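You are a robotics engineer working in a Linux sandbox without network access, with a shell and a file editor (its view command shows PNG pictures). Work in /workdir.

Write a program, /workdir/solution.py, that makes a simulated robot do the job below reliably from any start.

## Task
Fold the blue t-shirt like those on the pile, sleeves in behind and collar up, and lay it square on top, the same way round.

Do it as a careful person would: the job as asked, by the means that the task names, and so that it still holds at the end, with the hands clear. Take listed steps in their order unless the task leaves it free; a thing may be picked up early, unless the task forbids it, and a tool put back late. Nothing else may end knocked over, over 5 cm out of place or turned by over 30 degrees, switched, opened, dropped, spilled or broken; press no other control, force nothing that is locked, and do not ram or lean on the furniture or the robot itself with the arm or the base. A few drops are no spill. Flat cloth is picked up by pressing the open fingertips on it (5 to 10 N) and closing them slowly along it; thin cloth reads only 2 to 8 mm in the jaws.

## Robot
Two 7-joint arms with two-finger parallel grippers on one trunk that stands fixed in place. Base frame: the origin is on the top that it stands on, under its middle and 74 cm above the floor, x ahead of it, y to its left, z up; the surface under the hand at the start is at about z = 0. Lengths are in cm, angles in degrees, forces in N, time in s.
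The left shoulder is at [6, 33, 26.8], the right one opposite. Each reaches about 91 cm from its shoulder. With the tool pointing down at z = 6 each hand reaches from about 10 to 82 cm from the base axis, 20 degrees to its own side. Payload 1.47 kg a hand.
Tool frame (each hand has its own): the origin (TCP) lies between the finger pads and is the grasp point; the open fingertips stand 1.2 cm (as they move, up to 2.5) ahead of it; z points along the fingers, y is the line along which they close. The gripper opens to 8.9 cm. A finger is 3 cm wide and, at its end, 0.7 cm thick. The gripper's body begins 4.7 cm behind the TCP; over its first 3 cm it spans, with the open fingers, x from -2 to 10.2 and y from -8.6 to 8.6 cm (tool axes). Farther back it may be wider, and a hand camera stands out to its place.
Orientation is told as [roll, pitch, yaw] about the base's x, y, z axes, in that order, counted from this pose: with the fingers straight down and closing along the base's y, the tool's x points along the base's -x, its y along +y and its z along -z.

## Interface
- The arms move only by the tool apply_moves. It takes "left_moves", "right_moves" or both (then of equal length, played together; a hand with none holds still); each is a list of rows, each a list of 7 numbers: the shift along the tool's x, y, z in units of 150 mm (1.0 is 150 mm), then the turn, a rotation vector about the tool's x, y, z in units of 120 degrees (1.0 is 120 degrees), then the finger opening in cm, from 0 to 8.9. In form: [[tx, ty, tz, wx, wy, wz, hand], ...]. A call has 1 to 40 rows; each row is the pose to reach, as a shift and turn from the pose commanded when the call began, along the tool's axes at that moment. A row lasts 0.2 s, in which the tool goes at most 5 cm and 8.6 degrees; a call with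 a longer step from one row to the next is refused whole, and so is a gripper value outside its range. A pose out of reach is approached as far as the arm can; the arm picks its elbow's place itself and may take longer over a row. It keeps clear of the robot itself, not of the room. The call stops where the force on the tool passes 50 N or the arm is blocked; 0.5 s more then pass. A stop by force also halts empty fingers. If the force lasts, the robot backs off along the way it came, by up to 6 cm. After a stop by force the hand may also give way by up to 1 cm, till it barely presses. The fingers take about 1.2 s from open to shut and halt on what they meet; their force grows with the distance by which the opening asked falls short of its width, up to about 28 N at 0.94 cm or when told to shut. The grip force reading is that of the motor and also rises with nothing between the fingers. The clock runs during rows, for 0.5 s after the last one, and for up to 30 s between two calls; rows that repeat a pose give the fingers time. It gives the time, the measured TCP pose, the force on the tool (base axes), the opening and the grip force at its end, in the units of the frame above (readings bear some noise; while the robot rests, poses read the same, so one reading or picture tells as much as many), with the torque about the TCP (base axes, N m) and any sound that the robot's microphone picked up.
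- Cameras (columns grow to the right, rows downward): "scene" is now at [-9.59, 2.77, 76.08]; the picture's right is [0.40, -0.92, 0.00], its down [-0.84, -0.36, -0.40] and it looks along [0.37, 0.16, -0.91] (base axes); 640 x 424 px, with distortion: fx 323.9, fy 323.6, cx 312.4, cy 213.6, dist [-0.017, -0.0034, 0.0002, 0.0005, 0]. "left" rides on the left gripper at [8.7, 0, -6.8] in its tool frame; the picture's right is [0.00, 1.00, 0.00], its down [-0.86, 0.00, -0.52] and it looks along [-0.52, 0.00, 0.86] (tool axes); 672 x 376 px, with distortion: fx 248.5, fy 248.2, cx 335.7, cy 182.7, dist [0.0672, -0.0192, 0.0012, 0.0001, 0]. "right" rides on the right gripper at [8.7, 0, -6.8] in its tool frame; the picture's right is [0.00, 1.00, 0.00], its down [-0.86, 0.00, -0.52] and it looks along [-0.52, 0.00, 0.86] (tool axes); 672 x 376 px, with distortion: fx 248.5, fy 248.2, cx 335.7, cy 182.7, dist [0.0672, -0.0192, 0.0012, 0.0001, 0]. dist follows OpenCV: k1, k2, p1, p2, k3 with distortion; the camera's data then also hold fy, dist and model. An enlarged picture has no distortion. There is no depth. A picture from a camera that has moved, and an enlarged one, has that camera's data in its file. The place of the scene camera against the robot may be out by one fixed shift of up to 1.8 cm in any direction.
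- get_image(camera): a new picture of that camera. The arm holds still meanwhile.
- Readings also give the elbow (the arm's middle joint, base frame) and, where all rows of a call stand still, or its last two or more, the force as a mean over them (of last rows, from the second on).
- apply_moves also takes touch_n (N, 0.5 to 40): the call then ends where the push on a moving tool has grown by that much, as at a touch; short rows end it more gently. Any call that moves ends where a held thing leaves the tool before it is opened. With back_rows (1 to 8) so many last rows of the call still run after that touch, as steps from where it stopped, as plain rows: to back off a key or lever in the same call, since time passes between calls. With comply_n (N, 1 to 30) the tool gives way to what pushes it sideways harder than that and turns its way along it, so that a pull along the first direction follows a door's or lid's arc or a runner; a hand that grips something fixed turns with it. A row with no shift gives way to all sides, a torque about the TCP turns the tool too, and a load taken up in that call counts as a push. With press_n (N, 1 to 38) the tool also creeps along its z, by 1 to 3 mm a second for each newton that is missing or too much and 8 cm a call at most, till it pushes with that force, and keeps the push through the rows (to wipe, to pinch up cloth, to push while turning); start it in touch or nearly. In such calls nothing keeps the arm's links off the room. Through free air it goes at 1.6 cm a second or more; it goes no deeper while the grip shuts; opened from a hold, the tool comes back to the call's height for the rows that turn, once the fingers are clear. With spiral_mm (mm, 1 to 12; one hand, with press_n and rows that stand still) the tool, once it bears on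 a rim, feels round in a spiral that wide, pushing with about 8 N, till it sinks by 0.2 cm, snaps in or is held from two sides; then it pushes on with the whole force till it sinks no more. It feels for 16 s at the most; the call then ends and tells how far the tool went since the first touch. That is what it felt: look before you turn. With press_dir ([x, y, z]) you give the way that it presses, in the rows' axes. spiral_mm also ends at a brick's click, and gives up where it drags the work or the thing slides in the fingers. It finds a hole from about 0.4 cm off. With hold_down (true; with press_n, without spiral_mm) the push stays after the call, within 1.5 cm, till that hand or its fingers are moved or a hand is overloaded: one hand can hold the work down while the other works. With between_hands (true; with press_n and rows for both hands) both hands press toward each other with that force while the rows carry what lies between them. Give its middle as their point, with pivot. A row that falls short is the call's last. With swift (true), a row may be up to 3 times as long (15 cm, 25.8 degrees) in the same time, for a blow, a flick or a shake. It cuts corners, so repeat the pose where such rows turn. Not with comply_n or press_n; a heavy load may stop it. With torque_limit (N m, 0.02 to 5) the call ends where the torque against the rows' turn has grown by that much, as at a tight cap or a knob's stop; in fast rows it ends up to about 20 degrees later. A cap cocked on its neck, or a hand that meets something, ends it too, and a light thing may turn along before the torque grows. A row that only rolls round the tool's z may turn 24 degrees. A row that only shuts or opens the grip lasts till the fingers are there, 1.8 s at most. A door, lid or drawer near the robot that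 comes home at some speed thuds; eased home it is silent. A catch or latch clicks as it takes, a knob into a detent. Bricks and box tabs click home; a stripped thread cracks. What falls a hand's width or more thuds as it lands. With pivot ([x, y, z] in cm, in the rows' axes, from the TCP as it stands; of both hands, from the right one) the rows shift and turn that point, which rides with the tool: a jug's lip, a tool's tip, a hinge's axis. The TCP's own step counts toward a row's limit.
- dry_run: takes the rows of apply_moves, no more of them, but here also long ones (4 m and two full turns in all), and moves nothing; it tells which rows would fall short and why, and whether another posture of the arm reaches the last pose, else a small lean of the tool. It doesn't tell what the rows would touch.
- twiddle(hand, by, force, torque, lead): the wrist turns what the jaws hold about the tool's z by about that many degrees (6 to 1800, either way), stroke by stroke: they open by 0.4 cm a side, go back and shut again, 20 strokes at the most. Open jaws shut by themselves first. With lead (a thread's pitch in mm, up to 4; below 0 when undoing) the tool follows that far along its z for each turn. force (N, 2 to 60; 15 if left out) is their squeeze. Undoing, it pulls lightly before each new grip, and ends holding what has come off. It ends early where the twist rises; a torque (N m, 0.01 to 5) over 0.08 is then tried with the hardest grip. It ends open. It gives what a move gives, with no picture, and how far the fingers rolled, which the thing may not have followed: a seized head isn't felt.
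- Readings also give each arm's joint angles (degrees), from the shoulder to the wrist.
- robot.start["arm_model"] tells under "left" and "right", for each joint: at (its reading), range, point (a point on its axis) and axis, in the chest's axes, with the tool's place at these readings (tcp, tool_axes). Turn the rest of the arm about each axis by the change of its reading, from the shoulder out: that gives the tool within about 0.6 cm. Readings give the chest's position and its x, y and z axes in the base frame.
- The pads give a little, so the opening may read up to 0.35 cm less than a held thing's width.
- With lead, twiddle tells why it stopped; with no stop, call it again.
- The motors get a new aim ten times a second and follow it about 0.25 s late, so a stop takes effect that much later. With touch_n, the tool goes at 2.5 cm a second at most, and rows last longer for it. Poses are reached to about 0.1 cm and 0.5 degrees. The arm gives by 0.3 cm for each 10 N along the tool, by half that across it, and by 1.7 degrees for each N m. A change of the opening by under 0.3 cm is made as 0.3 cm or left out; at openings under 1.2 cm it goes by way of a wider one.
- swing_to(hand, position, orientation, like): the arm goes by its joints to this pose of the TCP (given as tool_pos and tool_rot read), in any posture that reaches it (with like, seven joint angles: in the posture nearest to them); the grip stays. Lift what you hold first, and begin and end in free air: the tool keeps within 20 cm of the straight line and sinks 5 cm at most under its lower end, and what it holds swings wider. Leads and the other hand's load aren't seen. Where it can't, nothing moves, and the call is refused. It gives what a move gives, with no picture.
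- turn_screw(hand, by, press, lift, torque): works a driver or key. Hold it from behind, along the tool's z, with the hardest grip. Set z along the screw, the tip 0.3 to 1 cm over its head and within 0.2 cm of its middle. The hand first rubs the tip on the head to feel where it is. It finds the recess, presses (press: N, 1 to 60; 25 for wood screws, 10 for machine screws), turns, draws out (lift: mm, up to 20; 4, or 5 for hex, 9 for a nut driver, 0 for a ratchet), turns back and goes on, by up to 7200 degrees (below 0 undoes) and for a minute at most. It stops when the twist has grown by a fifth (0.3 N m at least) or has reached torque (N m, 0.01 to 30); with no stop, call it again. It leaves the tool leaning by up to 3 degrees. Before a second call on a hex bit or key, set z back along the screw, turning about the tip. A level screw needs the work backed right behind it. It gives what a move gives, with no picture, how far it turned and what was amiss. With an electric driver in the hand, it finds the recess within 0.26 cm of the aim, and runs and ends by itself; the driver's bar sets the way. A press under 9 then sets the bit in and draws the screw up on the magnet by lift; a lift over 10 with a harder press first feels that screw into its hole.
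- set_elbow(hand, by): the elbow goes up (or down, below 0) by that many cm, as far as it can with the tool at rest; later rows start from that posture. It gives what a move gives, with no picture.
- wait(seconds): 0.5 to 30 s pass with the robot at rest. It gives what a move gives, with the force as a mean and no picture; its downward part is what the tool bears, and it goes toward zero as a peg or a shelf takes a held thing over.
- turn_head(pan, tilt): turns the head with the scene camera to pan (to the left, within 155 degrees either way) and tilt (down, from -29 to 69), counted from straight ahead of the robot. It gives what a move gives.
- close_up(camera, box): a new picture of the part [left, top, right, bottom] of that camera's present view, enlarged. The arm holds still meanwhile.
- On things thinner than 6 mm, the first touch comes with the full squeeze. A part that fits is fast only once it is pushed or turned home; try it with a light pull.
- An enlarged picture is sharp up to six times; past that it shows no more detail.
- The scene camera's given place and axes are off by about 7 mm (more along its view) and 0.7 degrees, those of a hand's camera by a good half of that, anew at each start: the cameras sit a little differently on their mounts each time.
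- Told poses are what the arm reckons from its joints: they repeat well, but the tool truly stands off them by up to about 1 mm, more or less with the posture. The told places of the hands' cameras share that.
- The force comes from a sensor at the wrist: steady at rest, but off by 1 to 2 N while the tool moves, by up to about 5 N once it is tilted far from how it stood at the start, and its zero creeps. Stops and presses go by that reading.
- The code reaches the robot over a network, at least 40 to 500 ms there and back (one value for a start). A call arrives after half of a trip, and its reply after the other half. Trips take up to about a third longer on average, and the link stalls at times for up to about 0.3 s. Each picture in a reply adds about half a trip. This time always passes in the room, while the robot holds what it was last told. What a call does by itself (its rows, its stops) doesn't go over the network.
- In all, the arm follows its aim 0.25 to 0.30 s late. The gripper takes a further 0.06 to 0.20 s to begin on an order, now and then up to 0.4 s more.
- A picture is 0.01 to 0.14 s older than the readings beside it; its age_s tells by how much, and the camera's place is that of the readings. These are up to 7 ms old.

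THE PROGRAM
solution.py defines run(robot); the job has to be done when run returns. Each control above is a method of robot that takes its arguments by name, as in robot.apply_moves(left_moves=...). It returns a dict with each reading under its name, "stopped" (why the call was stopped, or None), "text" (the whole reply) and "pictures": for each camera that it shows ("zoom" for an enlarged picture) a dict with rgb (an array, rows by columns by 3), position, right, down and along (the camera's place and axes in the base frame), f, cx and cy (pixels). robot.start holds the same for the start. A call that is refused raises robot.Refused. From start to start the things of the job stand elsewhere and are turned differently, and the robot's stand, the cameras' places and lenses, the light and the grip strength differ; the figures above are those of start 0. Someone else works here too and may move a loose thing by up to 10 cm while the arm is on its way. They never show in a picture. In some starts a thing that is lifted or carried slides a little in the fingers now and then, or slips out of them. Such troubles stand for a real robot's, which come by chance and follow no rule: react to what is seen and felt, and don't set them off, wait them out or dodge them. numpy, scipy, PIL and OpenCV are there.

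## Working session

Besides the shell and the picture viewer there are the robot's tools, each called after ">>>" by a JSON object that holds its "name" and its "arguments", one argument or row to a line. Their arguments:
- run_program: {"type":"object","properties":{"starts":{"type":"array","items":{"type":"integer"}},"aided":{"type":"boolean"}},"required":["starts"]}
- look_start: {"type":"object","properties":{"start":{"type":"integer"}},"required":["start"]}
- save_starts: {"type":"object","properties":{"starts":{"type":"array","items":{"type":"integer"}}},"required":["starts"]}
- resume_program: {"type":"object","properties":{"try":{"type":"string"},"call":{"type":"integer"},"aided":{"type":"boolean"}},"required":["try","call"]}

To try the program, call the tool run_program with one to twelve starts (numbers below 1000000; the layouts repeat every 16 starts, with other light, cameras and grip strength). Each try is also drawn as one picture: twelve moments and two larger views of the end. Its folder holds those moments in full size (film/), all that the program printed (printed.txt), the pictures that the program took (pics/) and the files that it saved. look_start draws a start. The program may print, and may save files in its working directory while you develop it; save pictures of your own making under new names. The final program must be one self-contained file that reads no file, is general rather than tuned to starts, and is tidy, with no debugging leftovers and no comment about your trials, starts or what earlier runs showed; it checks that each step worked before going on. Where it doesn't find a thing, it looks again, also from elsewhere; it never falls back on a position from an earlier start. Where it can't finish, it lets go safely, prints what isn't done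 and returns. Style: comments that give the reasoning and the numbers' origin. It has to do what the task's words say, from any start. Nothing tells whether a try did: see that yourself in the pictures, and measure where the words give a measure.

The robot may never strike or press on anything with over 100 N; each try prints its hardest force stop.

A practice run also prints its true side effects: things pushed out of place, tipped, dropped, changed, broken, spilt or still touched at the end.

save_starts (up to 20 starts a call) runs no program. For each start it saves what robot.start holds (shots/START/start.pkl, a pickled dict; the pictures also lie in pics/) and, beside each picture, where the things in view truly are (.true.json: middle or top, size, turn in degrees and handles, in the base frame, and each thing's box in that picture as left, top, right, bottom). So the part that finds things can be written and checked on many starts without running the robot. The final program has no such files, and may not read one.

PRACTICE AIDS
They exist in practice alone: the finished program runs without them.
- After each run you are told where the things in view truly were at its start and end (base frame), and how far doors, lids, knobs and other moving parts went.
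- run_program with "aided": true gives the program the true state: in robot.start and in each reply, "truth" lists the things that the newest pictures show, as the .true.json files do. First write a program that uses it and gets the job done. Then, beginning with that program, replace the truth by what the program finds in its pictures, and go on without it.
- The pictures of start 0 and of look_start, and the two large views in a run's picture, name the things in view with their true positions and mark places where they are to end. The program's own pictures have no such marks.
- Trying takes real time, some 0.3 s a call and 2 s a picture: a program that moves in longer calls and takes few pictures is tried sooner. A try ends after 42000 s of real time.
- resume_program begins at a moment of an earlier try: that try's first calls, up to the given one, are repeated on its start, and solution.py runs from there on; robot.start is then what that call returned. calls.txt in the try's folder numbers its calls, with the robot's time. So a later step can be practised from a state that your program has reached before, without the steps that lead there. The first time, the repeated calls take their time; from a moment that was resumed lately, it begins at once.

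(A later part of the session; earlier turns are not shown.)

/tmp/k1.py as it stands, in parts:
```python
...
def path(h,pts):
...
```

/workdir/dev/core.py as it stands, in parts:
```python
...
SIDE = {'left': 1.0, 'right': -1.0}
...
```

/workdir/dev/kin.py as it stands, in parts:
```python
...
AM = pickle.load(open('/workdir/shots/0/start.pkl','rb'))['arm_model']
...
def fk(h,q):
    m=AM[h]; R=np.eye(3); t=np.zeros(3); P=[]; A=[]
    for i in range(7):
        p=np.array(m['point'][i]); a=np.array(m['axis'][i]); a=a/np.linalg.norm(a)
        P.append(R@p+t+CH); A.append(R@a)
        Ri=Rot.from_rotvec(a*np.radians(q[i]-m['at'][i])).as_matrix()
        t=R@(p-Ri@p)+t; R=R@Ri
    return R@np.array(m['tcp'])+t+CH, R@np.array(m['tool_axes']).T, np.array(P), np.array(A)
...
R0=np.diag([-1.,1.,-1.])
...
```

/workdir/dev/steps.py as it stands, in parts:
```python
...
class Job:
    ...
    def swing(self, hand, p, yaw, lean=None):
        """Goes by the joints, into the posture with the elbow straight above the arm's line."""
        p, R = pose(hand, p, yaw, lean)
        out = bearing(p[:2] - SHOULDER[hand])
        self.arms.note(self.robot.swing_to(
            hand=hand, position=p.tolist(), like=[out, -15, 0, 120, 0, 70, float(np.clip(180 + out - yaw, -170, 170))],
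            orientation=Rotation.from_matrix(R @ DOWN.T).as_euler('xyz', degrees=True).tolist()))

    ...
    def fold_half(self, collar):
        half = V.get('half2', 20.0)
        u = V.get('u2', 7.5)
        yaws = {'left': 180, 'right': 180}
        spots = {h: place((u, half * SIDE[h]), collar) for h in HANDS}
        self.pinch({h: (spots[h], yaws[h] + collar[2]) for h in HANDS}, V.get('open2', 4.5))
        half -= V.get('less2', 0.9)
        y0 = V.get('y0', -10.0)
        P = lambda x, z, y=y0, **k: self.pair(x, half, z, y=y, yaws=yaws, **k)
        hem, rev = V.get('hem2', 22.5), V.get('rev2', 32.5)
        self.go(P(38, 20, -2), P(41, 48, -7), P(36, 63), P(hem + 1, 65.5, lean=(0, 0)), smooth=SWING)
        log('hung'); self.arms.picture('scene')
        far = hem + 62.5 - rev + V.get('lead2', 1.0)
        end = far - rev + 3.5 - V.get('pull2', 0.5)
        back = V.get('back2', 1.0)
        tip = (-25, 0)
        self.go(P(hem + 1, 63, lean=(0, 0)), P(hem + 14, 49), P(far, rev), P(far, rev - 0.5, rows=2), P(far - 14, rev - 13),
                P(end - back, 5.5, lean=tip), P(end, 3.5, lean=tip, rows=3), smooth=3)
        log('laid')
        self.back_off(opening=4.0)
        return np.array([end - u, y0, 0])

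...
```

```bash
cd /workdir && cat dev/see.py; echo ------; cat dev/devtools.py; echo ------; cat dev/x7.py; echo -----; cat dev/mk.sh
```

```text
# ---------------------------------------------------------------- seeing

PX = 4.0                                # map pixels per cm
MAP_X, MAP_Y = (-12.0, 72.0), (-62.0, 110.0)
GRID = np.stack(np.meshgrid(np.arange(*MAP_X, 1 / PX), np.arange(*MAP_Y, 1 / PX), indexing='ij'), -1)


def project(pic, points):
    d = points - np.asarray(pic['position'])
    depth = d @ np.asarray(pic['along'])
    x, y = (d @ np.asarray(pic[k]) / np.maximum(depth, 1e-3) for k in ('right', 'down'))
    r2 = x * x + y * y
    k1, k2, p1, p2, k3 = pic.get('dist', np.zeros(5))
    gain = 1 + r2 * (k1 + r2 * (k2 + r2 * k3))
    u = pic['f'] * (x * gain + 2 * p1 * x * y + p2 * (r2 + 2 * x * x)) + pic['cx']
    v = pic.get('fy', pic['f']) * (y * gain + p1 * (r2 + 2 * y * y) + 2 * p2 * x * y) + pic['cy']
    ahead = (depth > 1) & (r2 < 2.8)
    return np.where(ahead, u, -9).astype('f4'), np.where(ahead, v, -9).astype('f4')


def top_view(pic, z):
    """The picture redrawn on the map, as if everything in it lay at height z."""
    u, v = project(pic, np.dstack([GRID, np.full(GRID.shape[:2], z)]))
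    return cv2.remap(pic['rgb'], u, v, cv2.INTER_LINEAR)


def blueness(rgb):
    c = cv2.GaussianBlur(rgb.astype('f4'), (0, 0), 0.8)
    return (c[..., 2] - c[..., 0]) / (c[..., 2] + c[..., 0] + 20)


def disc(cm):
    n = 2 * int(round(cm * PX)) + 1
    return cv2.getStructuringElement(cv2.MORPH_ELLIPSE, (n, n))


def blobs(mask, least=150):
    """Filled patches of at least so many cm2, the largest first."""
    mask = cv2.morphologyEx(mask.astype('u1'), cv2.MORPH_OPEN, disc(0.25))
    labels, count = ndimage.label(mask)
    sizes = np.bincount(labels.ravel())
    return [ndimage.binary_fill_holes(labels == i) for i in np.argsort(-sizes) if i and sizes[i] > least * PX ** 2]


def inside_by(mask):
    """Function: how far points lie inside the mask's rim (cm; below 0 outside)."""
    field = (ndimage.distance_transform_edt(mask) - ndimage.distance_transform_edt(~mask))
    field = (field - 0.5 * np.sign(field)) / PX

    def sample(points):
        cells = (np.moveaxis(np.asarray(points, float), -1, 0).T - [MAP_X[0], MAP_Y[0]]).T * PX
        return ndimage.map_coordinates(field, cells.reshape(2, -1), order=1, mode='nearest').reshape(cells.shape[1:])
    return sample


def place(points, frame):
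    """Points (u, v) of a frame (x, y, direction of u) in the base frame."""
    points = np.asarray(points, float)
    return np.asarray(frame[:2]) + points[..., :1] * unit(frame[2]) + points[..., 1:] * unit(frame[2] + 90)


def polyline(corners, spacing=1.0):
    corners = np.asarray(corners, float)
    run = np.r_[0, np.cumsum(np.linalg.norm(np.diff(corners, axis=0), axis=1))]
    s = np.linspace(0, run[-1], int(run[-1] / spacing) + 1)
    return np.stack([np.interp(s, run, corners[:, i]) for i in (0, 1)], -1)


def fit_outline(mask, outline, within, headings):
    """Lays a known stretch of outline on the mask's rim: (frame, mean miss in cm).
    `within` is a point that has to lie on the cloth."""
    depth = inside_by(mask)
    rim = GRID[mask & ~ndimage.binary_erosion(mask)][::3]

    def miss(points, inner):
        return np.minimum(np.abs(depth(points)), 2.5).mean(-1) + 2.0 * (depth(inner) < 1)

    trials = []
    middle = outline[len(outline) // 2]
    for heading in headings:
        origins = rim - place(middle, (0, 0, heading))
        cost = miss(origins[:, None] + place(outline, (0, 0, heading)), origins + place(within, (0, 0, heading)))
        trials.append((cost.min(), (*origins[cost.argmin()], heading)))
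    start = np.array(min(trials)[1])
    best = optimize.minimize(lambda f: miss(place(outline, f), place(within, f)), start, method='Nelder-Mead',
                             options={'initial_simplex': start + np.vstack([np.zeros(3), np.diag([0.7, 0.7, 2.0])]),
                                      'xatol': 0.03, 'fatol': 0.002})
    return best.x, float(best.fun)


def box_around(mask, heading):
    """Smallest rectangle round a patch: (x, y, direction nearest to heading), length, width."""
    points = GRID[mask & ~ndimage.binary_erosion(mask)]
    angle = cv2.minAreaRect(points.astype('f4'))[2]
    heading += wrap(angle - heading, 90)
    u, v = points @ unit(heading), points @ unit(heading + 90)
    middle = (u.max() + u.min()) / 2 * unit(heading) + (v.max() + v.min()) / 2 * unit(heading + 90)
    return np.r_[middle, heading], np.ptp(u) + 1 / PX, np.ptp(v) + 1 / PX


def local(points, frame):
    d = np.asarray(points, float) - np.asarray(frame[:2])
    return np.stack([d @ unit(frame[2]), d @ unit(frame[2] + 90)], -1)


def edges_at(mask, frame, u):
    """Where the patch ends to the right and left (v) on the cross line at u."""
    p = local(GRID[mask], frame)
    v = p[np.abs(p[:, 0] - u) < 1.0, 1]
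    return v.min(), v.max()
------


import time, pickle
V = {}
JOB = None
T0 = time.time()
def log(tag=''):
    L = JOB.arms.state
    s = ' | '.join('%s F%s w%.2f e%s j3=%.0f' % (np.round(L[h + '_tool_pos']).astype(int).tolist(), L[h + '_wrist_force'], L[h + '_width'], np.round(L[h + '_elbow']).astype(int).tolist(), L[h + '_joint angles'][2]) for h in HANDS)
    t = truth()
    print(tag, 't=%.0f/%.0f' % (L['time'], time.time() - T0), s, *([t[k] for k in ('own_corners', 'neck', 'top_z') if k in t] if t else []), file=open('log.txt', 'a'))
def truth():
    for t in JOB.arms.state.get('truth') or []:
        if t['name'] == 'blue t-shirt': return t
def layout(robot):
    c = [(37.74, 34.56), (37.31, 11.79), (37.43, 27.23), (37.26, 12.09), (43.13, 40.65), (45.5, 46.74), (36.01, 29.07), (40.2, 28.21), (51.26, 36.31), (43.89, 14.59), (38.45, 7.46), (41.45, 46.02), (46.26, 31.39), (37.26, 12.04), (41.03, 34.14), (49.52, 42.06)]
    d = np.linalg.norm(np.array(c) - robot.start['left_tool_pos'][:2], axis=1)
    i = int(d.argmin())
    if i in (3, 13): i = 3 if robot.start['right_tool_pos'][0] < 45 else 13
    return i
def shot(box=(150, 130, 490, 355)):
    JOB.arms.note(JOB.robot.close_up(camera='scene', box=list(box)))
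def begin(robot):
    global JOB, MOCK
    MOCK = type(robot).__name__ == 'Mock'
    JOB = Job(robot)
    return JOB
def rect_mask(frame, l, w):
    p = local(GRID, frame); return (np.abs(p[..., 0]) < l / 2) & (np.abs(p[..., 1]) < w / 2)
def piles():
    return [(t['centre'][:2], t['yaw']) for t in JOB.arms.state.get('truth') or [] if 'folded' in t['name'] and 'centre' in t]
def note(*a):
    print(*a, file=open('log.txt', 'a'))
------
def run(robot):
    job = begin(robot); n = layout(robot)
    V['mockpile'] = {0: [26.3, 74.7, -16], 1: [19, 57.6, -8], 8: [22.3, 58.4, 18], 14: [27.2, 70.3, 22], 2: [23, 59.2, -5], 13: [36.8, 53.2, 7]}.get(n, [36.6, 67.6, -10])
    V.update({0: {},
              1: {'top3': 57},
              2: {'u3': 10, 'back2': 0},
              3: {'rev2': 31, 'u3': 7.5, 'top3': 57, 'open3': 6},
              4: {'rev2': 34, 'u3': 10, 'back2': 2, 'open3': 4},
              5: {'lead2': 2.5, 'pull2': 1.5, 'lean3': 50, 'top3': 57},
              8: {'rev2': 31, 'in3': 4.5, 'rev3': 29.5},
              14: {'back2': 0, 'rev3': 32.5, 'lean3': 25}}.get(n, {}))
    job.arms.note(robot.turn_head(pan=0, tilt=52))
    job.unfold_arms()
    if not DRY:
        job.shake_out(job.survey(1.2))
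        mask = job.survey()
        collar, miss = fit_outline(mask, polyline(TOP_EDGE), (8, 0), range(-30, 31, 5))
        log('collar %s %.2f' % (collar.round(1), miss))
        if MOCK: collar = np.array([28, 0, 0])
        guess = job.fold_half(collar)
        mask = job.survey(0.8); shot((170, 150, 550, 390))
    home, l, w = job.look_at_pile(); note('home', home.round(1), round(l, 1), round(w, 1), piles())
    goal = np.array([36 + 0.08 * abs(home[2]), 33 + 0.15 * abs(home[2])])
    pile = home
    via = None
    if home[0] < goal[0] - 3:
        via = np.array([goal[0], home[1] - 0.12 * (goal[0] - home[0])])
        V['mockpile'] = pile = job.shove(pile, via)
        pile, l, w = job.look_at_pile(via); note('via', via.round(1), 'got', pile.round(1), round(l, 1), round(w, 1), piles())
    V['mockpile'] = job.shove(pile, goal)
    pile, l, w = job.look_at_pile(goal); note('goal', goal.round(1), 'got', pile.round(1), round(l, 1), round(w, 1), piles())
    mask = job.survey(0.8, pile)
    collar, miss = fit_outline(mask, polyline(TOP_EDGE), (8, 0), range(-30, 31, 5))
    log('collar %s %.2f' % (collar.round(1), miss))
    if MOCK: mask = rect_mask(guess + [18, 0, 0], 36.5, 48)
    if MOCK or miss > 0.5 or np.linalg.norm(collar[:2] - guess[:2]) > 4.5: collar = guess
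    job.arms.note(robot.turn_head(pan=25, tilt=55))
    job.fold_sides(collar, mask, pile)
    job.park(['left']); job.park()
    p, l, w = job.look_at_pile(goal, 5.0); log('placed'); note('placed', p.round(1), round(l, 1), round(w, 1), piles())
    job.arms.note(robot.close_up(camera='left', box=[130, 0, 540, 300])); shot((100, 130, 400, 330))
    if via is not None: pile = job.shove(pile, via)
    V['mockpile'] = job.shove(pile, home[:2])
    q, l, w = job.look_at_pile(home[:2], 5.0); note('end', q.round(1), round(l, 1), round(w, 1), piles()); log('end')
    job.arms.note(robot.close_up(camera='left', box=[130, 0, 540, 300]))
DRY = False
-----
cd /workdir; cat dev/core.py dev/see.py dev/steps.py dev/devtools.py dev/$1.py > solution.py
```

```bash
cd /workdir && cat dev/kin.py; echo -----; cat dev/o.py; echo ----; cat dev/mont.py; echo; cat dev/vis.py
```

```text
import numpy as np, pickle
from scipy.spatial.transform import Rotation as Rot
AM = pickle.load(open('/workdir/shots/0/start.pkl','rb'))['arm_model']
CH = np.array([0,0,26.8])
def fk(h,q):
    m=AM[h]; R=np.eye(3); t=np.zeros(3); P=[]; A=[]
    for i in range(7):
        p=np.array(m['point'][i]); a=np.array(m['axis'][i]); a=a/np.linalg.norm(a)
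        P.append(R@p+t+CH); A.append(R@a)
        Ri=Rot.from_rotvec(a*np.radians(q[i]-m['at'][i])).as_matrix()
        t=R@(p-Ri@p)+t; R=R@Ri
    return R@np.array(m['tcp'])+t+CH, R@np.array(m['tool_axes']).T, np.array(P), np.array(A)
def ik(h,q,p,R,it=30,bias=0.03):
    q=np.array(q,float); lim=np.array(AM[h]['range'])
    for k in range(it):
        pc,Rc,P,A=fk(h,q)
        e=np.r_[p-pc,30*Rot.from_matrix(R@Rc.T).as_rotvec()]
        if np.linalg.norm(e)<0.02 and k>0: break
        J=np.vstack([np.cross(A,pc-P).T,30*A.T])
        Ji=J.T@np.linalg.inv(J@J.T+1.0*np.eye(6))
        n=np.zeros(7); n[2]=-np.radians(q[2])*bias*(k<3)
        d=Ji@e+(np.eye(7)-Ji@J)@n
        d*=min(1,0.2/max(1e-9,np.abs(d).max()))
        q=np.clip(q+np.degrees(d),lim[:,0]+.5,lim[:,1]-.5)
    pc,Rc,P,A=fk(h,q)
    return q,np.linalg.norm(p-pc),np.degrees(np.linalg.norm(Rot.from_matrix(R@Rc.T).as_rotvec())),P
R0=np.diag([-1.,1.,-1.])
class Mock:
    """kinematics-only stand-in that reports reach, joint and wall margins"""
    class Refused(Exception): pass
    mock=1
    def __init__(s,start=3,truth=None,verbose=True):
        s.start=pickle.load(open(f'/workdir/shots/{start}/start.pkl','rb'))
        s.q={h:np.array(s.start[h+'_joint angles']) for h in('left','right')}
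        s.w={'left':8.9,'right':8.9}; s.t=0; s.truth=truth; s.start['truth']=truth; s.n=0; s.verbose=verbose; s.worst=[]
    def rep(s):
        r={'stopped':None,'text':'','time':s.t,'pictures':s.start['pictures'],'truth':s.truth}
        for h in s.q:
            p,R,P,A=fk(h,s.q[h]); r[h+'_tool_pos']=p.round(2).tolist(); r[h+'_tool_rot']=Rot.from_matrix(R@R0.T).as_euler('xyz',degrees=True).round(2).tolist()
            r[h+'_wrist_force']=[0,0,0]; r[h+'_width']=max(s.w[h],0.3); r[h+'_grip_force']=0; r[h+'_joint angles']=s.q[h].round(1).tolist(); r[h+'_elbow']=P[3].round(1).tolist()
        return r
    def apply_moves(s,left_moves=None,right_moves=None,**kw):
        s.n+=1; mv={h:m for h,m in(('left',left_moves),('right',right_moves)) if m}
        base={h:fk(h,s.q[h])[:2] for h in mv}; n=len(next(iter(mv.values()))); s.t+=0.2*n+.5
        st={h:dict(err=0,ang=0,ex=99,ey=-99,j4=0,j4m=999,j6=-99,j7=0,j5=0) for h in mv}; gap=999; prev={h:np.zeros(6) for h in mv}
        k=3 if kw.get('swift') else 1
        for i in range(n):
            for h in mv:
                r=np.array(mv[h][i]); p0,R=base[h]
                assert np.linalg.norm(r[:3]-prev[h][:3])*15<=5.0*k, 'step'
                assert np.degrees((Rot.from_rotvec(np.radians(r[3:6]*120))*Rot.from_rotvec(np.radians(prev[h][3:6]*120)).inv()).magnitude())<=(24 if np.abs(r[3:5]-prev[h][3:5]).max()<1e-3 else 8.6*k), 'turn'
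                prev[h]=r[:6]
                s.q[h],e,a,P=ik(h,s.q[h],p0+R@r[:3]*15,R@Rot.from_rotvec(np.radians(r[3:6]*120)).as_matrix()); s.w[h]=r[6]
                d=st[h]; q=s.q[h]
                d['err']=max(d['err'],e); d['ang']=max(d['ang'],a); d['ex']=min(d['ex'],P[3][0]); d['ey']=max(d['ey'],P[3][1],P[4][1]); d['j4']=max(d['j4'],q[3]); d['j4m']=min(d['j4m'],q[3]); d['j6']=max(d['j6'],q[5]); d['j7']=max(d['j7'],abs(q[6])); d['j5']=max(d['j5'],abs(q[4]))
            pts=[]
            for h in s.q:
                p,R,P,A=fk(h,s.q[h]); ch=[P[0]-[0,0,22],P[0],P[3],P[4],P[6],p-6*R[:,2]]
                pts.append(np.vstack([np.linspace(a,b,6) for a,b in zip(ch,ch[1:])]))
            g=np.linalg.norm(pts[0][:,None]-pts[1][None],axis=2).min()
            if g<gap: gap=g; gat=fk('right',s.q['right'])[0].round()
        for h,d in st.items():
            bad=[k for k,c in(('REACH',d['err']>.3 or d['ang']>1),('WALL',d['ex']<-7),('J4',d['j4']>174),('J6',d['j6']>170),('J7',d['j7']>168),('J5',d['j5']>165),('GAP',gap<15)) if c]
            if bad: s.worst.append((s.n,h,bad))
            if bad or s.verbose: print('   mock call',s.n,h,' '.join(f'{k}={v:.0f}' for k,v in d.items()),'gap=%.0f'%gap,*([gat] if gap<15 else []),fk(h,s.q[h])[0].round(0),*bad)
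        return s.rep()
    def swing_to(s,hand,position,orientation,like=None):
        s.n+=1; R=Rot.from_euler('xyz',orientation,degrees=True).as_matrix()@R0
        s.q[hand],e,a,P=ik(hand,like if like is not None else s.q[hand],np.array(position,float),R,100); s.t+=4
        return s.rep()
    def turn_head(s,**k): s.n+=1; s.t+=1; return s.rep()
    def get_image(s,**k): s.n+=1; s.t+=.7; return s.rep()
    def wait(s,**k): s.n+=1; return s.rep()
    def close_up(s,**k): s.n+=1; r=s.rep(); r['pictures']={'zoom':s.start['pictures']['scene']}; return r
if __name__=='__main__':
    import sys, json
    st=int(sys.argv[1]); ns={}
    exec(open('/workdir/solution.py').read(),ns)
    ns['log']=lambda *a,**k:None
    m=Mock(st,json.load(open(f'/workdir/shots/{st}/pics/000_scene.true.json'))['things'],verbose=len(sys.argv)>2)
    import os
    if os.environ.get('T'): m.start['time']=float(os.environ['T'])
    if os.environ.get('HOME0'):
        for h,sg in(('left',1),('right',-1)): m.swing_to(h,[42,27*sg,36],[0,0,-90*sg],[10,-20,0,115,0,90,100])
        m.start.update({k:v for k,v in m.rep().items() if k!='time'})
    ns['run'](m); print('sim time',m.t)
-----
import sys; sys.path.insert(0,'/workdir/dev')
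from vis import *
# usage: o.py cols z x0 x1 y0 y1 s files
cols=int(sys.argv[1]); z,x0,x1,y0,y1,s=map(float,sys.argv[2:8]); ims=[]
for f in sys.argv[8:]:
    im=grid(ortho(load(f),z,x0,x1,y0,y1,s),x0,x1,y0,y1,s,10)
    cv2.putText(im,f.split('/')[-3].split('_')[-1]+' '+f.split('/')[-1][:3],(30,im.shape[0]-6),0,.5,(255,255,255),1); ims.append(im)
while len(ims)%cols: ims.append(ims[0]*0)
Image.fromarray(np.vstack([np.hstack(ims[i:i+cols]) for i in range(0,len(ims),cols)])).save('/tmp/m.png')
----
import sys, glob
from PIL import Image, ImageDraw
def mont(files, out, cols=3, scale=1.0):
    ims=[Image.open(f).convert('RGB') for f in files]
    w=int(max(i.size[0] for i in ims)*scale); h=int(max(i.size[1] for i in ims)*scale)
    W=Image.new('RGB',(w*min(cols,len(ims)),h*((len(ims)+cols-1)//cols)))
    for k,(i,f) in enumerate(zip(ims,files)):
        i=i.resize((int(i.size[0]*scale),int(i.size[1]*scale)),Image.LANCZOS)
        ImageDraw.Draw(i).text((3,3),f.split('/')[-1],fill=(255,255,0))
        W.paste(i,((k%cols)*w,(k//cols)*h))
    W.save(out)
if __name__=='__main__':
    cols=int(sys.argv[1]); scale=float(sys.argv[2]); mont(sys.argv[3:],'/tmp/m.png',cols,scale)

import numpy as np, cv2, json, pickle
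from PIL import Image
def project(p,P):
    d=np.asarray(P,float)-np.asarray(p['position'])
    z=d@np.asarray(p['along']); zz=np.maximum(z,1e-3)
    x=d@np.asarray(p['right'])/zz; y=d@np.asarray(p['down'])/zz
    k=p.get('dist')
    ok=z>1
    if k is not None:
        r2=x*x+y*y; ok=ok&(r2<3.0)
        g=1+k[0]*r2+k[1]*r2**2+k[4]*r2**3
        x,y=x*g+2*k[2]*x*y+k[3]*(r2+2*x*x), y*g+k[2]*(r2+2*y*y)+2*k[3]*x*y
    u=p['f']*x+p['cx']; v=p.get('fy',p['f'])*y+p['cy']
    return np.where(ok,u,-1e4),np.where(ok,v,-1e4)
def ortho(p,z=0.5,x0=-25,x1=75,y0=-65,y1=100,s=6):
    xs=x1-(np.arange(int((x1-x0)*s))+.5)/s; ys=y1-(np.arange(int((y1-y0)*s))+.5)/s
    X,Y=np.meshgrid(xs,ys,indexing='ij')
    u,v=project(p,np.stack([X,Y,np.full_like(X,z)],-1))
    return cv2.remap(p['rgb'],u.astype('f4'),v.astype('f4'),cv2.INTER_LINEAR)
def grid(im,x0=-25,x1=75,y0=-65,y1=100,s=6,step=10):
    im=np.ascontiguousarray(im); ov=im.copy()
    for x in range(int(np.ceil(x0/step))*step,int(x1)+1,step):
        r=int((x1-x)*s); cv2.line(ov,(0,r),(im.shape[1],r),(255,255,255),1); cv2.putText(im,str(x),(2,r-2),0,.4,(255,255,0),1);cv2.putText(ov,str(x),(2,r-2),0,.4,(255,255,0),1)
    for y in range(int(np.ceil(y0/step))*step,int(y1)+1,step):
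        c=int((y1-y)*s); cv2.line(ov,(c,0),(c,im.shape[0]),(255,255,255),1); cv2.putText(im,str(y),(c+2,12),0,.4,(255,255,0),1);cv2.putText(ov,str(y),(c+2,12),0,.4,(255,255,0),1)
    return cv2.addWeighted(im,.75,ov,.25,0)
def load(path):
    if path.endswith('.pkl'): return pickle.load(open(path,'rb'))
    p=json.load(open(path[:-4]+'.json')); p['rgb']=np.array(Image.open(path).convert('RGB')); return p
```

View /workdir/start0/pics/000_scene.png

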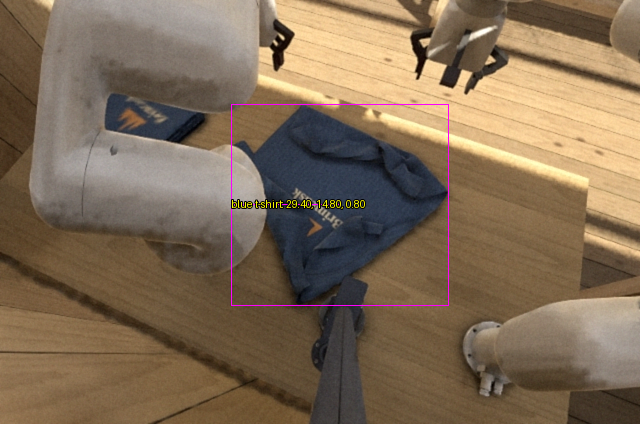

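```bash
cd /workdir && cat > /tmp/t.py <<'E'
import sys; sys.path.insert(0,'/workdir/dev')
from kin import *
exec(open('/workdir/dev/core.py').read())
for h in ('left','right'):
    print(h, np.array(AM[h]['range']).round().tolist())
    for q in ([0,-15,0,120,0,70,0],[20,-15,0,120,0,70,0],[0,-15,0,120,0,70,40],[10,-20,0,115,0,90,100]):
        p,R,P,A=fk(h,q)
        print(q,p.round(1),Rot.from_matrix(R@R0.T).as_euler('xyz',degrees=True).round(1),P[3].round(1))
E
python3 /tmp/t.py; grep -h "joint angles" runs/015_start0/*.txt | head -5; head -30 runs/015_start0/log.txt | cut -c1-220
```

```text
left [[-175.0, 175.0], [-116.0, 118.0], [-175.0, 175.0], [-3.0, 181.0], [-175.0, 175.0], [-95.0, 178.0], [-175.0, 175.0]]
[0, -15, 0, 120, 0, 70, 0] [48.3 33.  31.2] [  0.   5. 180.] [ 3.5 33.  56.5]
[20, -15, 0, 120, 0, 70, 0] [45.7 18.5 31.2] [  0.   5. 160.] [ 3.6 33.9 56.5]
[0, -15, 0, 120, 0, 70, 40] [48.3 33.  31.2] [   3.2    3.8 -139.9] [ 3.5 33.  56.5]
[10, -20, 0, 115, 0, 90, 100] [40.6 26.9 35.6] [ -4.9   0.9 -90. ] [ 1.  33.9 56.1]
right [[-175.0, 175.0], [-116.0, 118.0], [-175.0, 175.0], [-3.0, 181.0], [-175.0, 175.0], [-95.0, 178.0], [-175.0, 175.0]]
[0, -15, 0, 120, 0, 70, 0] [ 48.3 -33.   31.2] [   0.    5. -180.] [  3.5 -33.   56.5]
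[20, -15, 0, 120, 0, 70, 0] [ 45.8 -18.5  31.2] [   0.    5. -160.] [  3.6 -33.9  56.5]
[0, -15, 0, 120, 0, 70, 40] [ 48.3 -33.   31.2] [ -3.2   3.8 139.9] [  3.5 -33.   56.5]
[10, -20, 0, 115, 0, 90, 100] [ 40.6 -26.9  35.6] [ 4.9  0.9 90. ] [  1.  -33.9  56.1]
pinch t=17/136 [50, 31, 3] F[-1.1, 1.0, 7.2] w0.56 ex19 | [39, -11, 3] F[0.6, 0.4, 6.5] w0.47 ex15 [[40.6, -8.0, 2.2], [48.4, 27.1, 1.7], [21.7, 43.6, 0.3], [18.7, 2.9, 0.9]] [11.3, 14.0, 0.6] 4.4
laid t=25/338 [51, 22, 5] F[-0.8, -0.5, 3.1] w0.56 ex19 | [51, -22, 5] F[0.5, 0.6, 1.1] w0.43 ex19 [[51.7, -18.6, 4.2], [46.8, 19.8, 0.4], [48.1, 30.4, 0.1], [40.0, -21.3, 0.1]] [32.5, 0.5, 0.2] 6.2
collar [31.1  0.7  3.1] 0.22 t=29/394 [42, 27, 36] F[-0.3, 0.1, 0.1] w8.87 ex0 | [42, -27, 36] F[0.1, -0.2, 0.1] w8.87 ex-0 [[50.2, -18.7, 5.7], [46.8, 19.5, 0.6], [48.1, 30.4, 0.1], [40.0, -21.3, 0.1]] [32.5, 0.6, 0.2] 
pinch t=40/568 [38, 21, 3] F[-0.9, -0.1, 7.5] w0.31 ex11 | [40, -19, 3] F[-0.7, -0.8, 6.9] w0.65 ex13 [[50.1, -18.6, 5.7], [46.8, 19.6, 0.6], [47.2, 30.5, 0.1], [40.0, -19.8, 0.0]] [32.3, 1.1, 0.2] 6.1
laid t=51/1023 [23, 16, 3] F[-0.7, 0.3, 0.3] w0.31 ex5 | [23, -22, 4] F[-0.4, 0.3, 0.6] w0.59 ex5 [[43.3, -28.5, 0.2], [52.9, 14.7, 1.5], [27.9, 18.3, 0.1], [20.1, -23.6, 0.1]] [15.9, -2.8, 0.2] 5.2
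collar [14.4 -1.7 -2.6] 0.22 t=56/1142 [42, 27, 36] F[-0.9, 0.1, -0.3] w8.87 ex0 | [42, -27, 36] F[-0.1, 0.0, -0.1] w8.83 ex0 [[43.3, -28.5, 0.2], [52.9, 14.7, 1.5], [27.9, 18.3, 0.1], [20.1, -23.6, 0.1]] [15.9, -2.7, 0.
grips [20.9 12.3] [47.4 12.3] t=56/1142 [42, 27, 36] F[-0.9, 0.1, -0.3] w8.87 ex0 | [42, -27, 36] F[-0.1, 0.0, -0.1] w8.83 ex0 [[43.3, -28.5, 0.2], [52.9, 14.7, 1.5], [27.9, 18.3, 0.1], [20.1, -23.6, 0.1]] [15.9, -2.7, 0
pinch t=65/1352 [21, 12, 3] F[-1.5, -1.0, 6.3] w0.37 ex4 | [47, 12, 3] F[-1.1, -1.7, 7.7] w0.40 ex26 [[44.1, -27.2, 0.2], [52.6, 15.0, 0.5], [27.9, 18.4, 0.1], [20.0, -23.6, 0.1]] [16.1, -0.7, 0.2] 5.7
taut 59.4 t=73/1539 [43, 27, 54] F[-1.1, -2.3, -0.7] w0.37 ex9 | [43, -33, 54] F[0.0, 1.8, -0.6] w0.40 ex8 [[42.1, -32.4, 8.7], [44.6, -38.0, 50.0], [44.9, 15.6, 35.3], [41.1, 20.2, 1.8]] [44.0, 30.6, 37.4] 53.5
laid t=78/1659 [52, 26, 3] F[-1.1, -1.2, 0.4] w0.37 ex28 | [52, -32, 3] F[-0.1, 0.7, 0.4] w0.37 ex29 [[41.2, -33.1, 0.2], [51.1, -37.5, 0.2], [36.0, 15.8, 0.8], [40.7, 19.9, 0.1]] [36.7, 31.0, 0.2] 2.9
strip [ 39.1  -1.5 -90. ] 70.2 27.5 t=86/1698 [42, 27, 36] F[-0.7, 0.0, -0.2] w8.83 ex1 | [42, -27, 36] F[0.1, -0.1, 0.1] w8.87 ex0 [[41.1, -33.1, 0.1], [50.9, -37.2, 0.2], [35.9, 15.8, 0.8], [40.7, 19.9, 0.1]] [36.7, 30
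pinch t=97/1942 [48, -3, 3] F[-0.4, 0.3, 6.3] w0.37 ex19 | [28, -2, 3] F[0.0, -0.8, 7.0] w0.47 ex12 [[40.9, -31.4, 0.1], [50.7, -35.5, 0.2], [35.8, 14.5, 0.8], [40.7, 18.8, 0.1]] [36.7, 29.8, 0.2] 3.0
top t=100/2030 [49, 21, 31] F[-1.2, -0.1, -0.9] w0.31 ex8 | [28, 21, 31] F[1.1, -0.4, -0.3] w0.43 ex8 [[38.7, 16.7, 0.2], [48.0, 10.4, 0.2], [47.5, 24.0, 2.8], [35.3, 21.8, 2.4]] [36.4, 32.1, 0.2] 29.8
laid t=104/2112 [49, -23, 4] F[-1.3, 0.6, 0.8] w0.31 ex21 | [28, -23, 4] F[0.4, 0.7, 2.7] w0.43 ex2 [[38.4, 3.8, 0.9], [48.7, 1.4, 0.1], [46.9, 1.0, 2.0], [34.9, 1.7, 1.6]] [35.3, 8.1, 0.2] 4.2
home [ 26.9  75.2 -16.1] 34.9 27.6 [([26.3, 74.7], 74.0), ([24.9, 74.0], 71.0)]
pressed t=121/2171 [32, 74, 5] F[-3.0, -1.8, 7.5] w8.93 ex-4 | [38, -42, 28] F[-0.1, -0.2, 0.2] w3.53 ex-3 [[38.3, 3.9, 0.9], [48.7, 1.4, 0.1], [46.9, 1.1, 1.8], [34.8, 1.8, 1.6]] [35.3, 8.1, 0.2] 4.1
dragged t=124/2179 [42, 46, 5] F[-0.7, 4.3, 11.7] w8.96 ex6 | [38, -42, 28] F[-0.1, -0.3, 0.3] w3.53 ex-3 [[38.3, 3.9, 0.9], [48.7, 1.4, 0.1], [46.9, 1.1, 1.8], [34.8, 1.8, 1.6]] [35.3, 8.1, 0.2] 4.1
goal [ 37.3  47.  -16.1] got [ 36.9  47.7 -16.6] 35.0 27.7 [([36.4, 47.2], 73.0), ([34.9, 46.5], 71.0)]
packet [ 39.2  -6.8 -90. ] 36.2 34.2 t=133/2192 [42, 27, 36] F[-0.7, 0.0, -0.5] w8.87 ex4 | [42, -27, 36] F[0.0, -0.2, 0.4] w8.87 ex-0 [[38.3, 3.9, 0.9], [48.7, 1.4, 0.1], [46.9, 1.1, 1.8], [34.8, 1.8, 1.6]] [35.3, 8.1, 
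pinch t=146/2411 [54, 1, 3] F[-0.2, -1.8, 7.9] w0.37 ex19 | [25, 2, 3] F[-0.1, 0.0, 7.8] w0.31 ex14 [[38.3, 4.3, 1.0], [48.5, 3.3, 0.1], [46.6, 1.8, 2.0], [34.8, 2.2, 1.6]] [35.3, 8.6, 0.2] 4.1
over t=152/2557 [58, 57, 36] F[-0.9, -0.7, -1.2] w0.31 ex24 | [50, 28, 36] F[0.3, -0.4, 0.2] w0.28 ex20 [[35.1, 18.9, 0.2], [45.4, 26.8, 0.1], [56.8, 64.4, 20.4], [50.3, 20.9, 10.3]] [49.8, 43.5, 27.4] 36.2
laid t=156/2630 [33, 65, 8] F[-0.2, 0.0, -0.4] w0.31 ex15 | [24, 36, 8] F[0.4, -0.2, 0.4] w0.28 ex17 [[35.1, 18.7, 0.2], [45.4, 26.9, 0.1], [43.3, 64.1, 0.1], [41.9, 21.8, 2.3]] [30.3, 48.0, 4.1] 8.4
placed t=164/2669 [41, 46, 44] F[-0.6, -0.3, -0.4] w8.87 ex14 | [42, -10, 32] F[-0.2, -0.2, 0.3] w4.50 ex6 [[35.1, 18.6, 0.2], [45.4, 26.9, 0.1], [43.2, 64.0, 0.1], [41.9, 21.8, 2.3]] [30.3, 48.0, 4.1] 8.3
placed [37.6 43.9 -1.4] 37.0 45.6 [([36.4, 47.2], 73.0), ([34.9, 46.5], 71.0)]
pushed t=174/2750 [39, 55, 2] F[-1.3, -2.1, 0.4] w8.87 ex12 | [42, -10, 32] F[-0.2, -0.2, 0.2] w4.50 ex6 [[41.8, 41.1, 0.3], [52.5, 50.8, 0.1], [48.1, 85.8, 0.4], [48.2, 45.7, 2.1]] [36.8, 72.1, 4.1] 8.0
pushed t=184/2830 [46, 70, 2] F[3.5, -0.5, 3.7] w8.96 ex15 | [42, -10, 32] F[-0.2, -0.2, 0.3] w4.50 ex6 [[31.5, 42.0, 0.3], [38.0, 55.1, 0.1], [34.0, 91.3, 0.3], [33.0, 49.9, 1.7]] [21.0, 77.9, 4.1] 8.0
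end [ 30.8  67.7 -19.8] 45.8 44.7 [([27.3, 77.0], 72.0), ([26.6, 75.9], 70.0)]
end t=192/2860 [36, 67, 44] F[-0.3, 0.2, -0.2] w8.87 ex8 | [42, -10, 32] F[-0.2, -0.1, 0.3] w4.50 ex6 [[31.5, 42.0, 0.3], [38.0, 55.1, 0.1], [34.0, 91.3, 0.3], [33.1, 49.9, 1.7]] [21.0, 77.9, 4.1] 8.0
```

```bash
cd /workdir && python3 - <<'E'
s=open('dev/steps.py').read()
s=s.replace("like=[out, -15, 0, 120, 0, 70, float(np.clip(180 + out - yaw, -170, 170))],","like=[-SIDE[hand] * out, -15, 0, 120, 0, 70, float(np.clip(SIDE[hand] * (yaw - 180 - out), -170, 170))],")
open('dev/steps.py','w').write(s)
E
sh dev/mk.sh x7; for s in 0 1 8 14 3; do echo == $s; python3 dev/kin.py $s 2>&1 | cut -c1-140; done
```

```text
== 0
   mock call 18 left err=2 ang=2 ex=1 ey=36 j4=159 j4m=16 j6=151 j7=64 j5=20 gap=38 [23.  9. 63.] REACH
   mock call 20 left err=22 ang=110 ex=2 ey=23 j4=16 j4m=-2 j6=174 j7=63 j5=57 gap=9 [ 24. -29.   4.] [10.  0.  1.] REACH J6 GAP
   mock call 20 right err=0 ang=0 ex=-1 ey=-30 j4=165 j4m=48 j6=147 j7=16 j5=4 gap=9 [ 24. -29.   4.] [ 24. -29.   3.] GAP
   mock call 21 left err=6 ang=2 ex=2 ey=9 j4=16 j4m=-2 j6=171 j7=17 j5=55 gap=8 [ 26. -29.   7.] [ 9. -1.  1.] REACH J6 GAP
   mock call 21 right err=0 ang=0 ex=3 ey=-30 j4=165 j4m=155 j6=67 j7=8 j5=3 gap=8 [ 26. -29.   7.] [ 27. -29.  11.] GAP
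   mock call 22 left err=31 ang=113 ex=9 ey=24 j4=0 j4m=-2 j6=178 j7=174 j5=60 gap=8 [ 28. -29.  12.] [37. 15.  9.] REACH J6 J7 GAP
   mock call 22 right err=0 ang=0 ex=-2 ey=-28 j4=154 j4m=117 j6=85 j7=97 j5=3 gap=8 [ 28. -29.  12.] [ 42. -27.  36.] GAP
   mock call 37 left err=0 ang=0 ex=18 ey=87 j4=58 j4m=54 j6=75 j7=168 j5=0 gap=66 [38. 93.  9.] J7
   mock call 38 left err=0 ang=0 ex=19 ey=87 j4=60 j4m=60 j6=66 j7=168 j5=0 gap=66 [38. 93.  2.] J7
   mock call 39 left err=0 ang=0 ex=13 ey=86 j4=150 j4m=69 j6=58 j7=168 j5=1 gap=66 [37. 52.  2.] J7
   mock call 52 left err=0 ang=0 ex=11 ey=42 j4=94 j4m=58 j6=99 j7=63 j5=20 gap=14 [28. 39. 44.] [55. 43. 33.] GAP
   mock call 52 right err=0 ang=0 ex=-5 ey=26 j4=171 j4m=58 j6=67 j7=72 j5=50 gap=14 [28. 39. 44.] [32. 50. 33.] GAP
sim time 153.5
== 1
   mock call 18 left err=2 ang=2 ex=1 ey=36 j4=159 j4m=16 j6=151 j7=64 j5=20 gap=38 [23.  9. 63.] REACH
   mock call 20 left err=22 ang=110 ex=2 ey=23 j4=16 j4m=-2 j6=174 j7=63 j5=57 gap=9 [ 24. -29.   4.] [10.  0.  1.] REACH J6 GAP
   mock call 20 right err=0 ang=0 ex=-1 ey=-30 j4=165 j4m=48 j6=147 j7=16 j5=4 gap=9 [ 24. -29.   4.] [ 24. -29.   3.] GAP
   mock call 21 left err=6 ang=2 ex=2 ey=9 j4=16 j4m=-2 j6=171 j7=17 j5=55 gap=8 [ 26. -29.   7.] [ 9. -1.  1.] REACH J6 GAP
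   mock call 21 right err=0 ang=0 ex=2 ey=-30 j4=165 j4m=155 j6=67 j7=8 j5=3 gap=8 [ 26. -29.   7.] [ 27. -29.  11.] GAP
   mock call 22 left err=31 ang=113 ex=9 ey=24 j4=0 j4m=-2 j6=178 j7=174 j5=60 gap=8 [ 28. -29.  12.] [37. 15.  9.] REACH J6 J7 GAP
   mock call 22 right err=0 ang=0 ex=-2 ey=-28 j4=154 j4m=117 j6=85 j7=97 j5=3 gap=8 [ 28. -29.  12.] [ 42. -27.  36.] GAP
   mock call 52 left err=0 ang=0 ex=7 ey=43 j4=98 j4m=58 j6=90 j7=63 j5=20 gap=13 [27. 31. 52.] [54. 45. 33.] GAP
   mock call 52 right err=0 ang=0 ex=-5 ey=25 j4=171 j4m=68 j6=67 j7=47 j5=45 gap=13 [27. 31. 52.] [29. 48. 33.] GAP
   mock call 54 left err=0 ang=0 ex=10 ey=42 j4=125 j4m=101 j6=78 j7=49 j5=39 gap=15 [29. 47. 32.] [50. 19.  8.] GAP
   mock call 54 right err=0 ang=0 ex=15 ey=24 j4=125 j4m=72 j6=-5 j7=34 j5=50 gap=15 [29. 47. 32.] [25. 22.  8.] GAP
sim time 151.5
== 8
   mock call 18 left err=2 ang=2 ex=1 ey=36 j4=159 j4m=16 j6=151 j7=64 j5=20 gap=38 [23.  9. 63.] REACH
   mock call 20 left err=23 ang=107 ex=5 ey=23 j4=16 j4m=-2 j6=172 j7=63 j5=55 gap=11 [ 27. -29.   3.] [14.  1.  0.] REACH J6 GAP
   mock call 20 right err=0 ang=0 ex=-1 ey=-30 j4=160 j4m=48 j6=147 j7=16 j5=4 gap=11 [ 27. -29.   3.] [ 27. -29.   3.] GAP
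   mock call 21 left err=6 ang=2 ex=5 ey=9 j4=16 j4m=-2 j6=169 j7=12 j5=54 gap=8 [ 30. -29.  11.] [13. -1.  0.] REACH GAP
   mock call 21 right err=0 ang=0 ex=6 ey=-30 j4=159 j4m=149 j6=67 j7=6 j5=3 gap=8 [ 30. -29.  11.] [ 30. -29.  11.] GAP
   mock call 22 left err=31 ang=113 ex=11 ey=23 j4=0 j4m=-2 j6=178 j7=173 j5=53 gap=11 [ 31. -29.  12.] [35. 13.  9.] REACH J6 J7 GAP
   mock call 22 right err=0 ang=0 ex=-2 ey=-28 j4=149 j4m=117 j6=85 j7=97 j5=3 gap=11 [ 31. -29.  12.] [ 42. -27.  36.] GAP
sim time 150.70000000000002
== 14
   mock call 18 left err=2 ang=2 ex=1 ey=36 j4=159 j4m=16 j6=151 j7=64 j5=20 gap=38 [23.  9. 63.] REACH
   mock call 20 left err=22 ang=110 ex=2 ey=23 j4=16 j4m=-2 j6=173 j7=63 j5=57 gap=9 [ 24. -29.   4.] [10.  0.  1.] REACH J6 GAP
   mock call 20 right err=0 ang=0 ex=-1 ey=-30 j4=165 j4m=48 j6=147 j7=16 j5=4 gap=9 [ 24. -29.   4.] [ 24. -29.   3.] GAP
   mock call 21 left err=6 ang=2 ex=2 ey=9 j4=16 j4m=-2 j6=171 j7=17 j5=55 gap=8 [ 26. -29.   7.] [ 9. -1.  1.] REACH J6 GAP
   mock call 21 right err=0 ang=0 ex=2 ey=-30 j4=165 j4m=155 j6=67 j7=8 j5=3 gap=8 [ 26. -29.   7.] [ 27. -29.  11.] GAP
   mock call 22 left err=31 ang=113 ex=9 ey=24 j4=0 j4m=-2 j6=178 j7=174 j5=60 gap=8 [ 28. -29.  12.] [37. 15.  9.] REACH J6 J7 GAP
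   mock call 22 right err=0 ang=0 ex=-2 ey=-28 j4=154 j4m=117 j6=85 j7=97 j5=3 gap=8 [ 28. -29.  12.] [ 42. -27.  36.] GAP
sim time 152.50000000000003
== 3
   mock call 18 left err=2 ang=2 ex=1 ey=36 j4=159 j4m=16 j6=151 j7=64 j5=20 gap=38 [23.  9. 63.] REACH
   mock call 20 left err=23 ang=107 ex=5 ey=23 j4=16 j4m=-2 j6=172 j7=63 j5=55 gap=11 [ 27. -29.   3.] [14.  1.  0.] REACH J6 GAP
   mock call 20 right err=0 ang=0 ex=-1 ey=-30 j4=160 j4m=48 j6=147 j7=16 j5=4 gap=11 [ 27. -29.   3.] [ 27. -29.   3.] GAP
   mock call 21 left err=6 ang=2 ex=5 ey=9 j4=16 j4m=-2 j6=169 j7=12 j5=54 gap=8 [ 30. -29.  11.] [13. -1.  0.] REACH GAP
   mock call 21 right err=0 ang=0 ex=6 ey=-30 j4=159 j4m=149 j6=67 j7=6 j5=3 gap=8 [ 30. -29.  11.] [ 30. -29.  11.] GAP
   mock call 22 left err=31 ang=113 ex=11 ey=23 j4=0 j4m=-2 j6=178 j7=173 j5=53 gap=11 [ 31. -29.  12.] [35. 13.  9.] REACH J6 J7 GAP
   mock call 22 right err=0 ang=0 ex=-2 ey=-28 j4=149 j4m=117 j6=85 j7=97 j5=3 gap=11 [ 31. -29.  12.] [ 42. -27.  36.] GAP
   mock call 44 left err=0 ang=0 ex=7 ey=43 j4=97 j4m=52 j6=91 j7=62 j5=21 gap=12 [25. 29. 54.] [54. 44. 33.] GAP
   mock call 44 right err=0 ang=0 ex=-4 ey=25 j4=169 j4m=68 j6=65 j7=59 j5=39 gap=12 [25. 29. 54.] [29. 49. 33.] GAP
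sim time 124.60000000000004
```

```bash
cd /workdir && sed -i 's/P(hem + 1, 65.5, lean=(0, 0))/P(hem + 1, 65.5)/; s/P(hem + 1, 63, lean=(0, 0))/P(hem + 1, 63)/' dev/steps.py && sh dev/mk.sh x7; for s in 0 1 8 ; do echo == $s; python3 dev/kin.py $s 2>&1 | cut -c1-140; done; python3 dev/kin.py 0 v 2>&1 | sed -n 20,36p | cut -c1-140
```

```text
== 0
   mock call 37 left err=0 ang=0 ex=18 ey=87 j4=58 j4m=54 j6=75 j7=168 j5=0 gap=66 [38. 93.  9.] J7
   mock call 38 left err=0 ang=0 ex=19 ey=87 j4=60 j4m=60 j6=66 j7=168 j5=0 gap=66 [38. 93.  2.] J7
   mock call 39 left err=0 ang=0 ex=13 ey=86 j4=150 j4m=69 j6=58 j7=168 j5=1 gap=66 [37. 52.  2.] J7
   mock call 52 left err=0 ang=0 ex=11 ey=42 j4=94 j4m=58 j6=99 j7=63 j5=20 gap=14 [28. 39. 44.] [55. 43. 33.] GAP
   mock call 52 right err=0 ang=0 ex=-5 ey=26 j4=171 j4m=58 j6=67 j7=72 j5=50 gap=14 [28. 39. 44.] [32. 50. 33.] GAP
sim time 151.29999999999998
== 1
   mock call 52 left err=0 ang=0 ex=7 ey=43 j4=98 j4m=58 j6=90 j7=63 j5=20 gap=13 [27. 31. 52.] [54. 45. 33.] GAP
   mock call 52 right err=0 ang=0 ex=-5 ey=25 j4=171 j4m=68 j6=67 j7=47 j5=45 gap=13 [27. 31. 52.] [29. 48. 33.] GAP
   mock call 54 left err=0 ang=0 ex=10 ey=42 j4=125 j4m=101 j6=78 j7=49 j5=39 gap=15 [29. 47. 32.] [50. 19.  8.] GAP
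   mock call 54 right err=0 ang=0 ex=15 ey=24 j4=125 j4m=72 j6=-5 j7=34 j5=50 gap=15 [29. 47. 32.] [25. 22.  8.] GAP
sim time 149.29999999999998
== 8
sim time 148.3
   mock call 17 right err=0 ang=0 ex=9 ey=-23 j4=159 j4m=159 j6=26 j7=25 j5=1 gap=40 [ 36. -20.   4.]
   mock call 18 left err=0 ang=0 ex=1 ey=36 j4=159 j4m=67 j6=113 j7=48 j5=7 gap=38 [23.  9. 65.]
   mock call 18 right err=0 ang=0 ex=-1 ey=-23 j4=159 j4m=40 j6=150 j7=25 j5=4 gap=38 [ 23. -29.  65.]
   mock call 20 left err=0 ang=0 ex=1 ey=36 j4=149 j4m=64 j6=119 j7=49 j5=22 gap=38 [24.  9.  3.]
   mock call 20 right err=0 ang=0 ex=-1 ey=-30 j4=165 j4m=44 j6=148 j7=16 j5=4 gap=38 [ 24. -29.   4.]
   mock call 21 left err=0 ang=0 ex=9 ey=30 j4=148 j4m=140 j6=63 j7=28 j5=22 gap=38 [27.  9. 11.]
   mock call 21 right err=0 ang=0 ex=2 ey=-30 j4=165 j4m=155 j6=67 j7=8 j5=3 gap=38 [ 27. -29.  11.]
   mock call 22 left err=0 ang=0 ex=-2 ey=36 j4=143 j4m=117 j6=85 j7=100 j5=15 gap=39 [42. 27. 36.]
   mock call 22 right err=0 ang=0 ex=-2 ey=-28 j4=153 j4m=117 j6=85 j7=97 j5=3 gap=39 [ 42. -27.  36.]
   mock call 29 left err=0 ang=0 ex=5 ey=71 j4=130 j4m=128 j6=48 j7=113 j5=3 gap=66 [ 3. 78.  9.]
   mock call 30 left err=0 ang=0 ex=5 ey=71 j4=131 j4m=131 j6=36 j7=114 j5=4 gap=66 [ 3. 78.  2.]
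   mock call 31 left err=0 ang=0 ex=5 ey=71 j4=135 j4m=133 j6=30 j7=112 j5=4 gap=66 [17. 76.  2.]
   mock call 32 left err=0 ang=0 ex=8 ey=69 j4=134 j4m=134 j6=29 j7=98 j5=2 gap=66 [15. 77.  2.]
   mock call 33 left err=0 ang=0 ex=7 ey=69 j4=133 j4m=130 j6=48 j7=97 j5=3 gap=66 [15. 77. 14.]
   mock call 37 left err=0 ang=0 ex=18 ey=87 j4=58 j4m=54 j6=75 j7=168 j5=0 gap=66 [38. 93.  9.] J7
   mock call 38 left err=0 ang=0 ex=19 ey=87 j4=60 j4m=60 j6=66 j7=168 j5=0 gap=66 [38. 93.  2.] J7
   mock call 39 left err=0 ang=0 ex=13 ey=86 j4=150 j4m=69 j6=58 j7=168 j5=1 gap=66 [37. 52.  2.] J7
```

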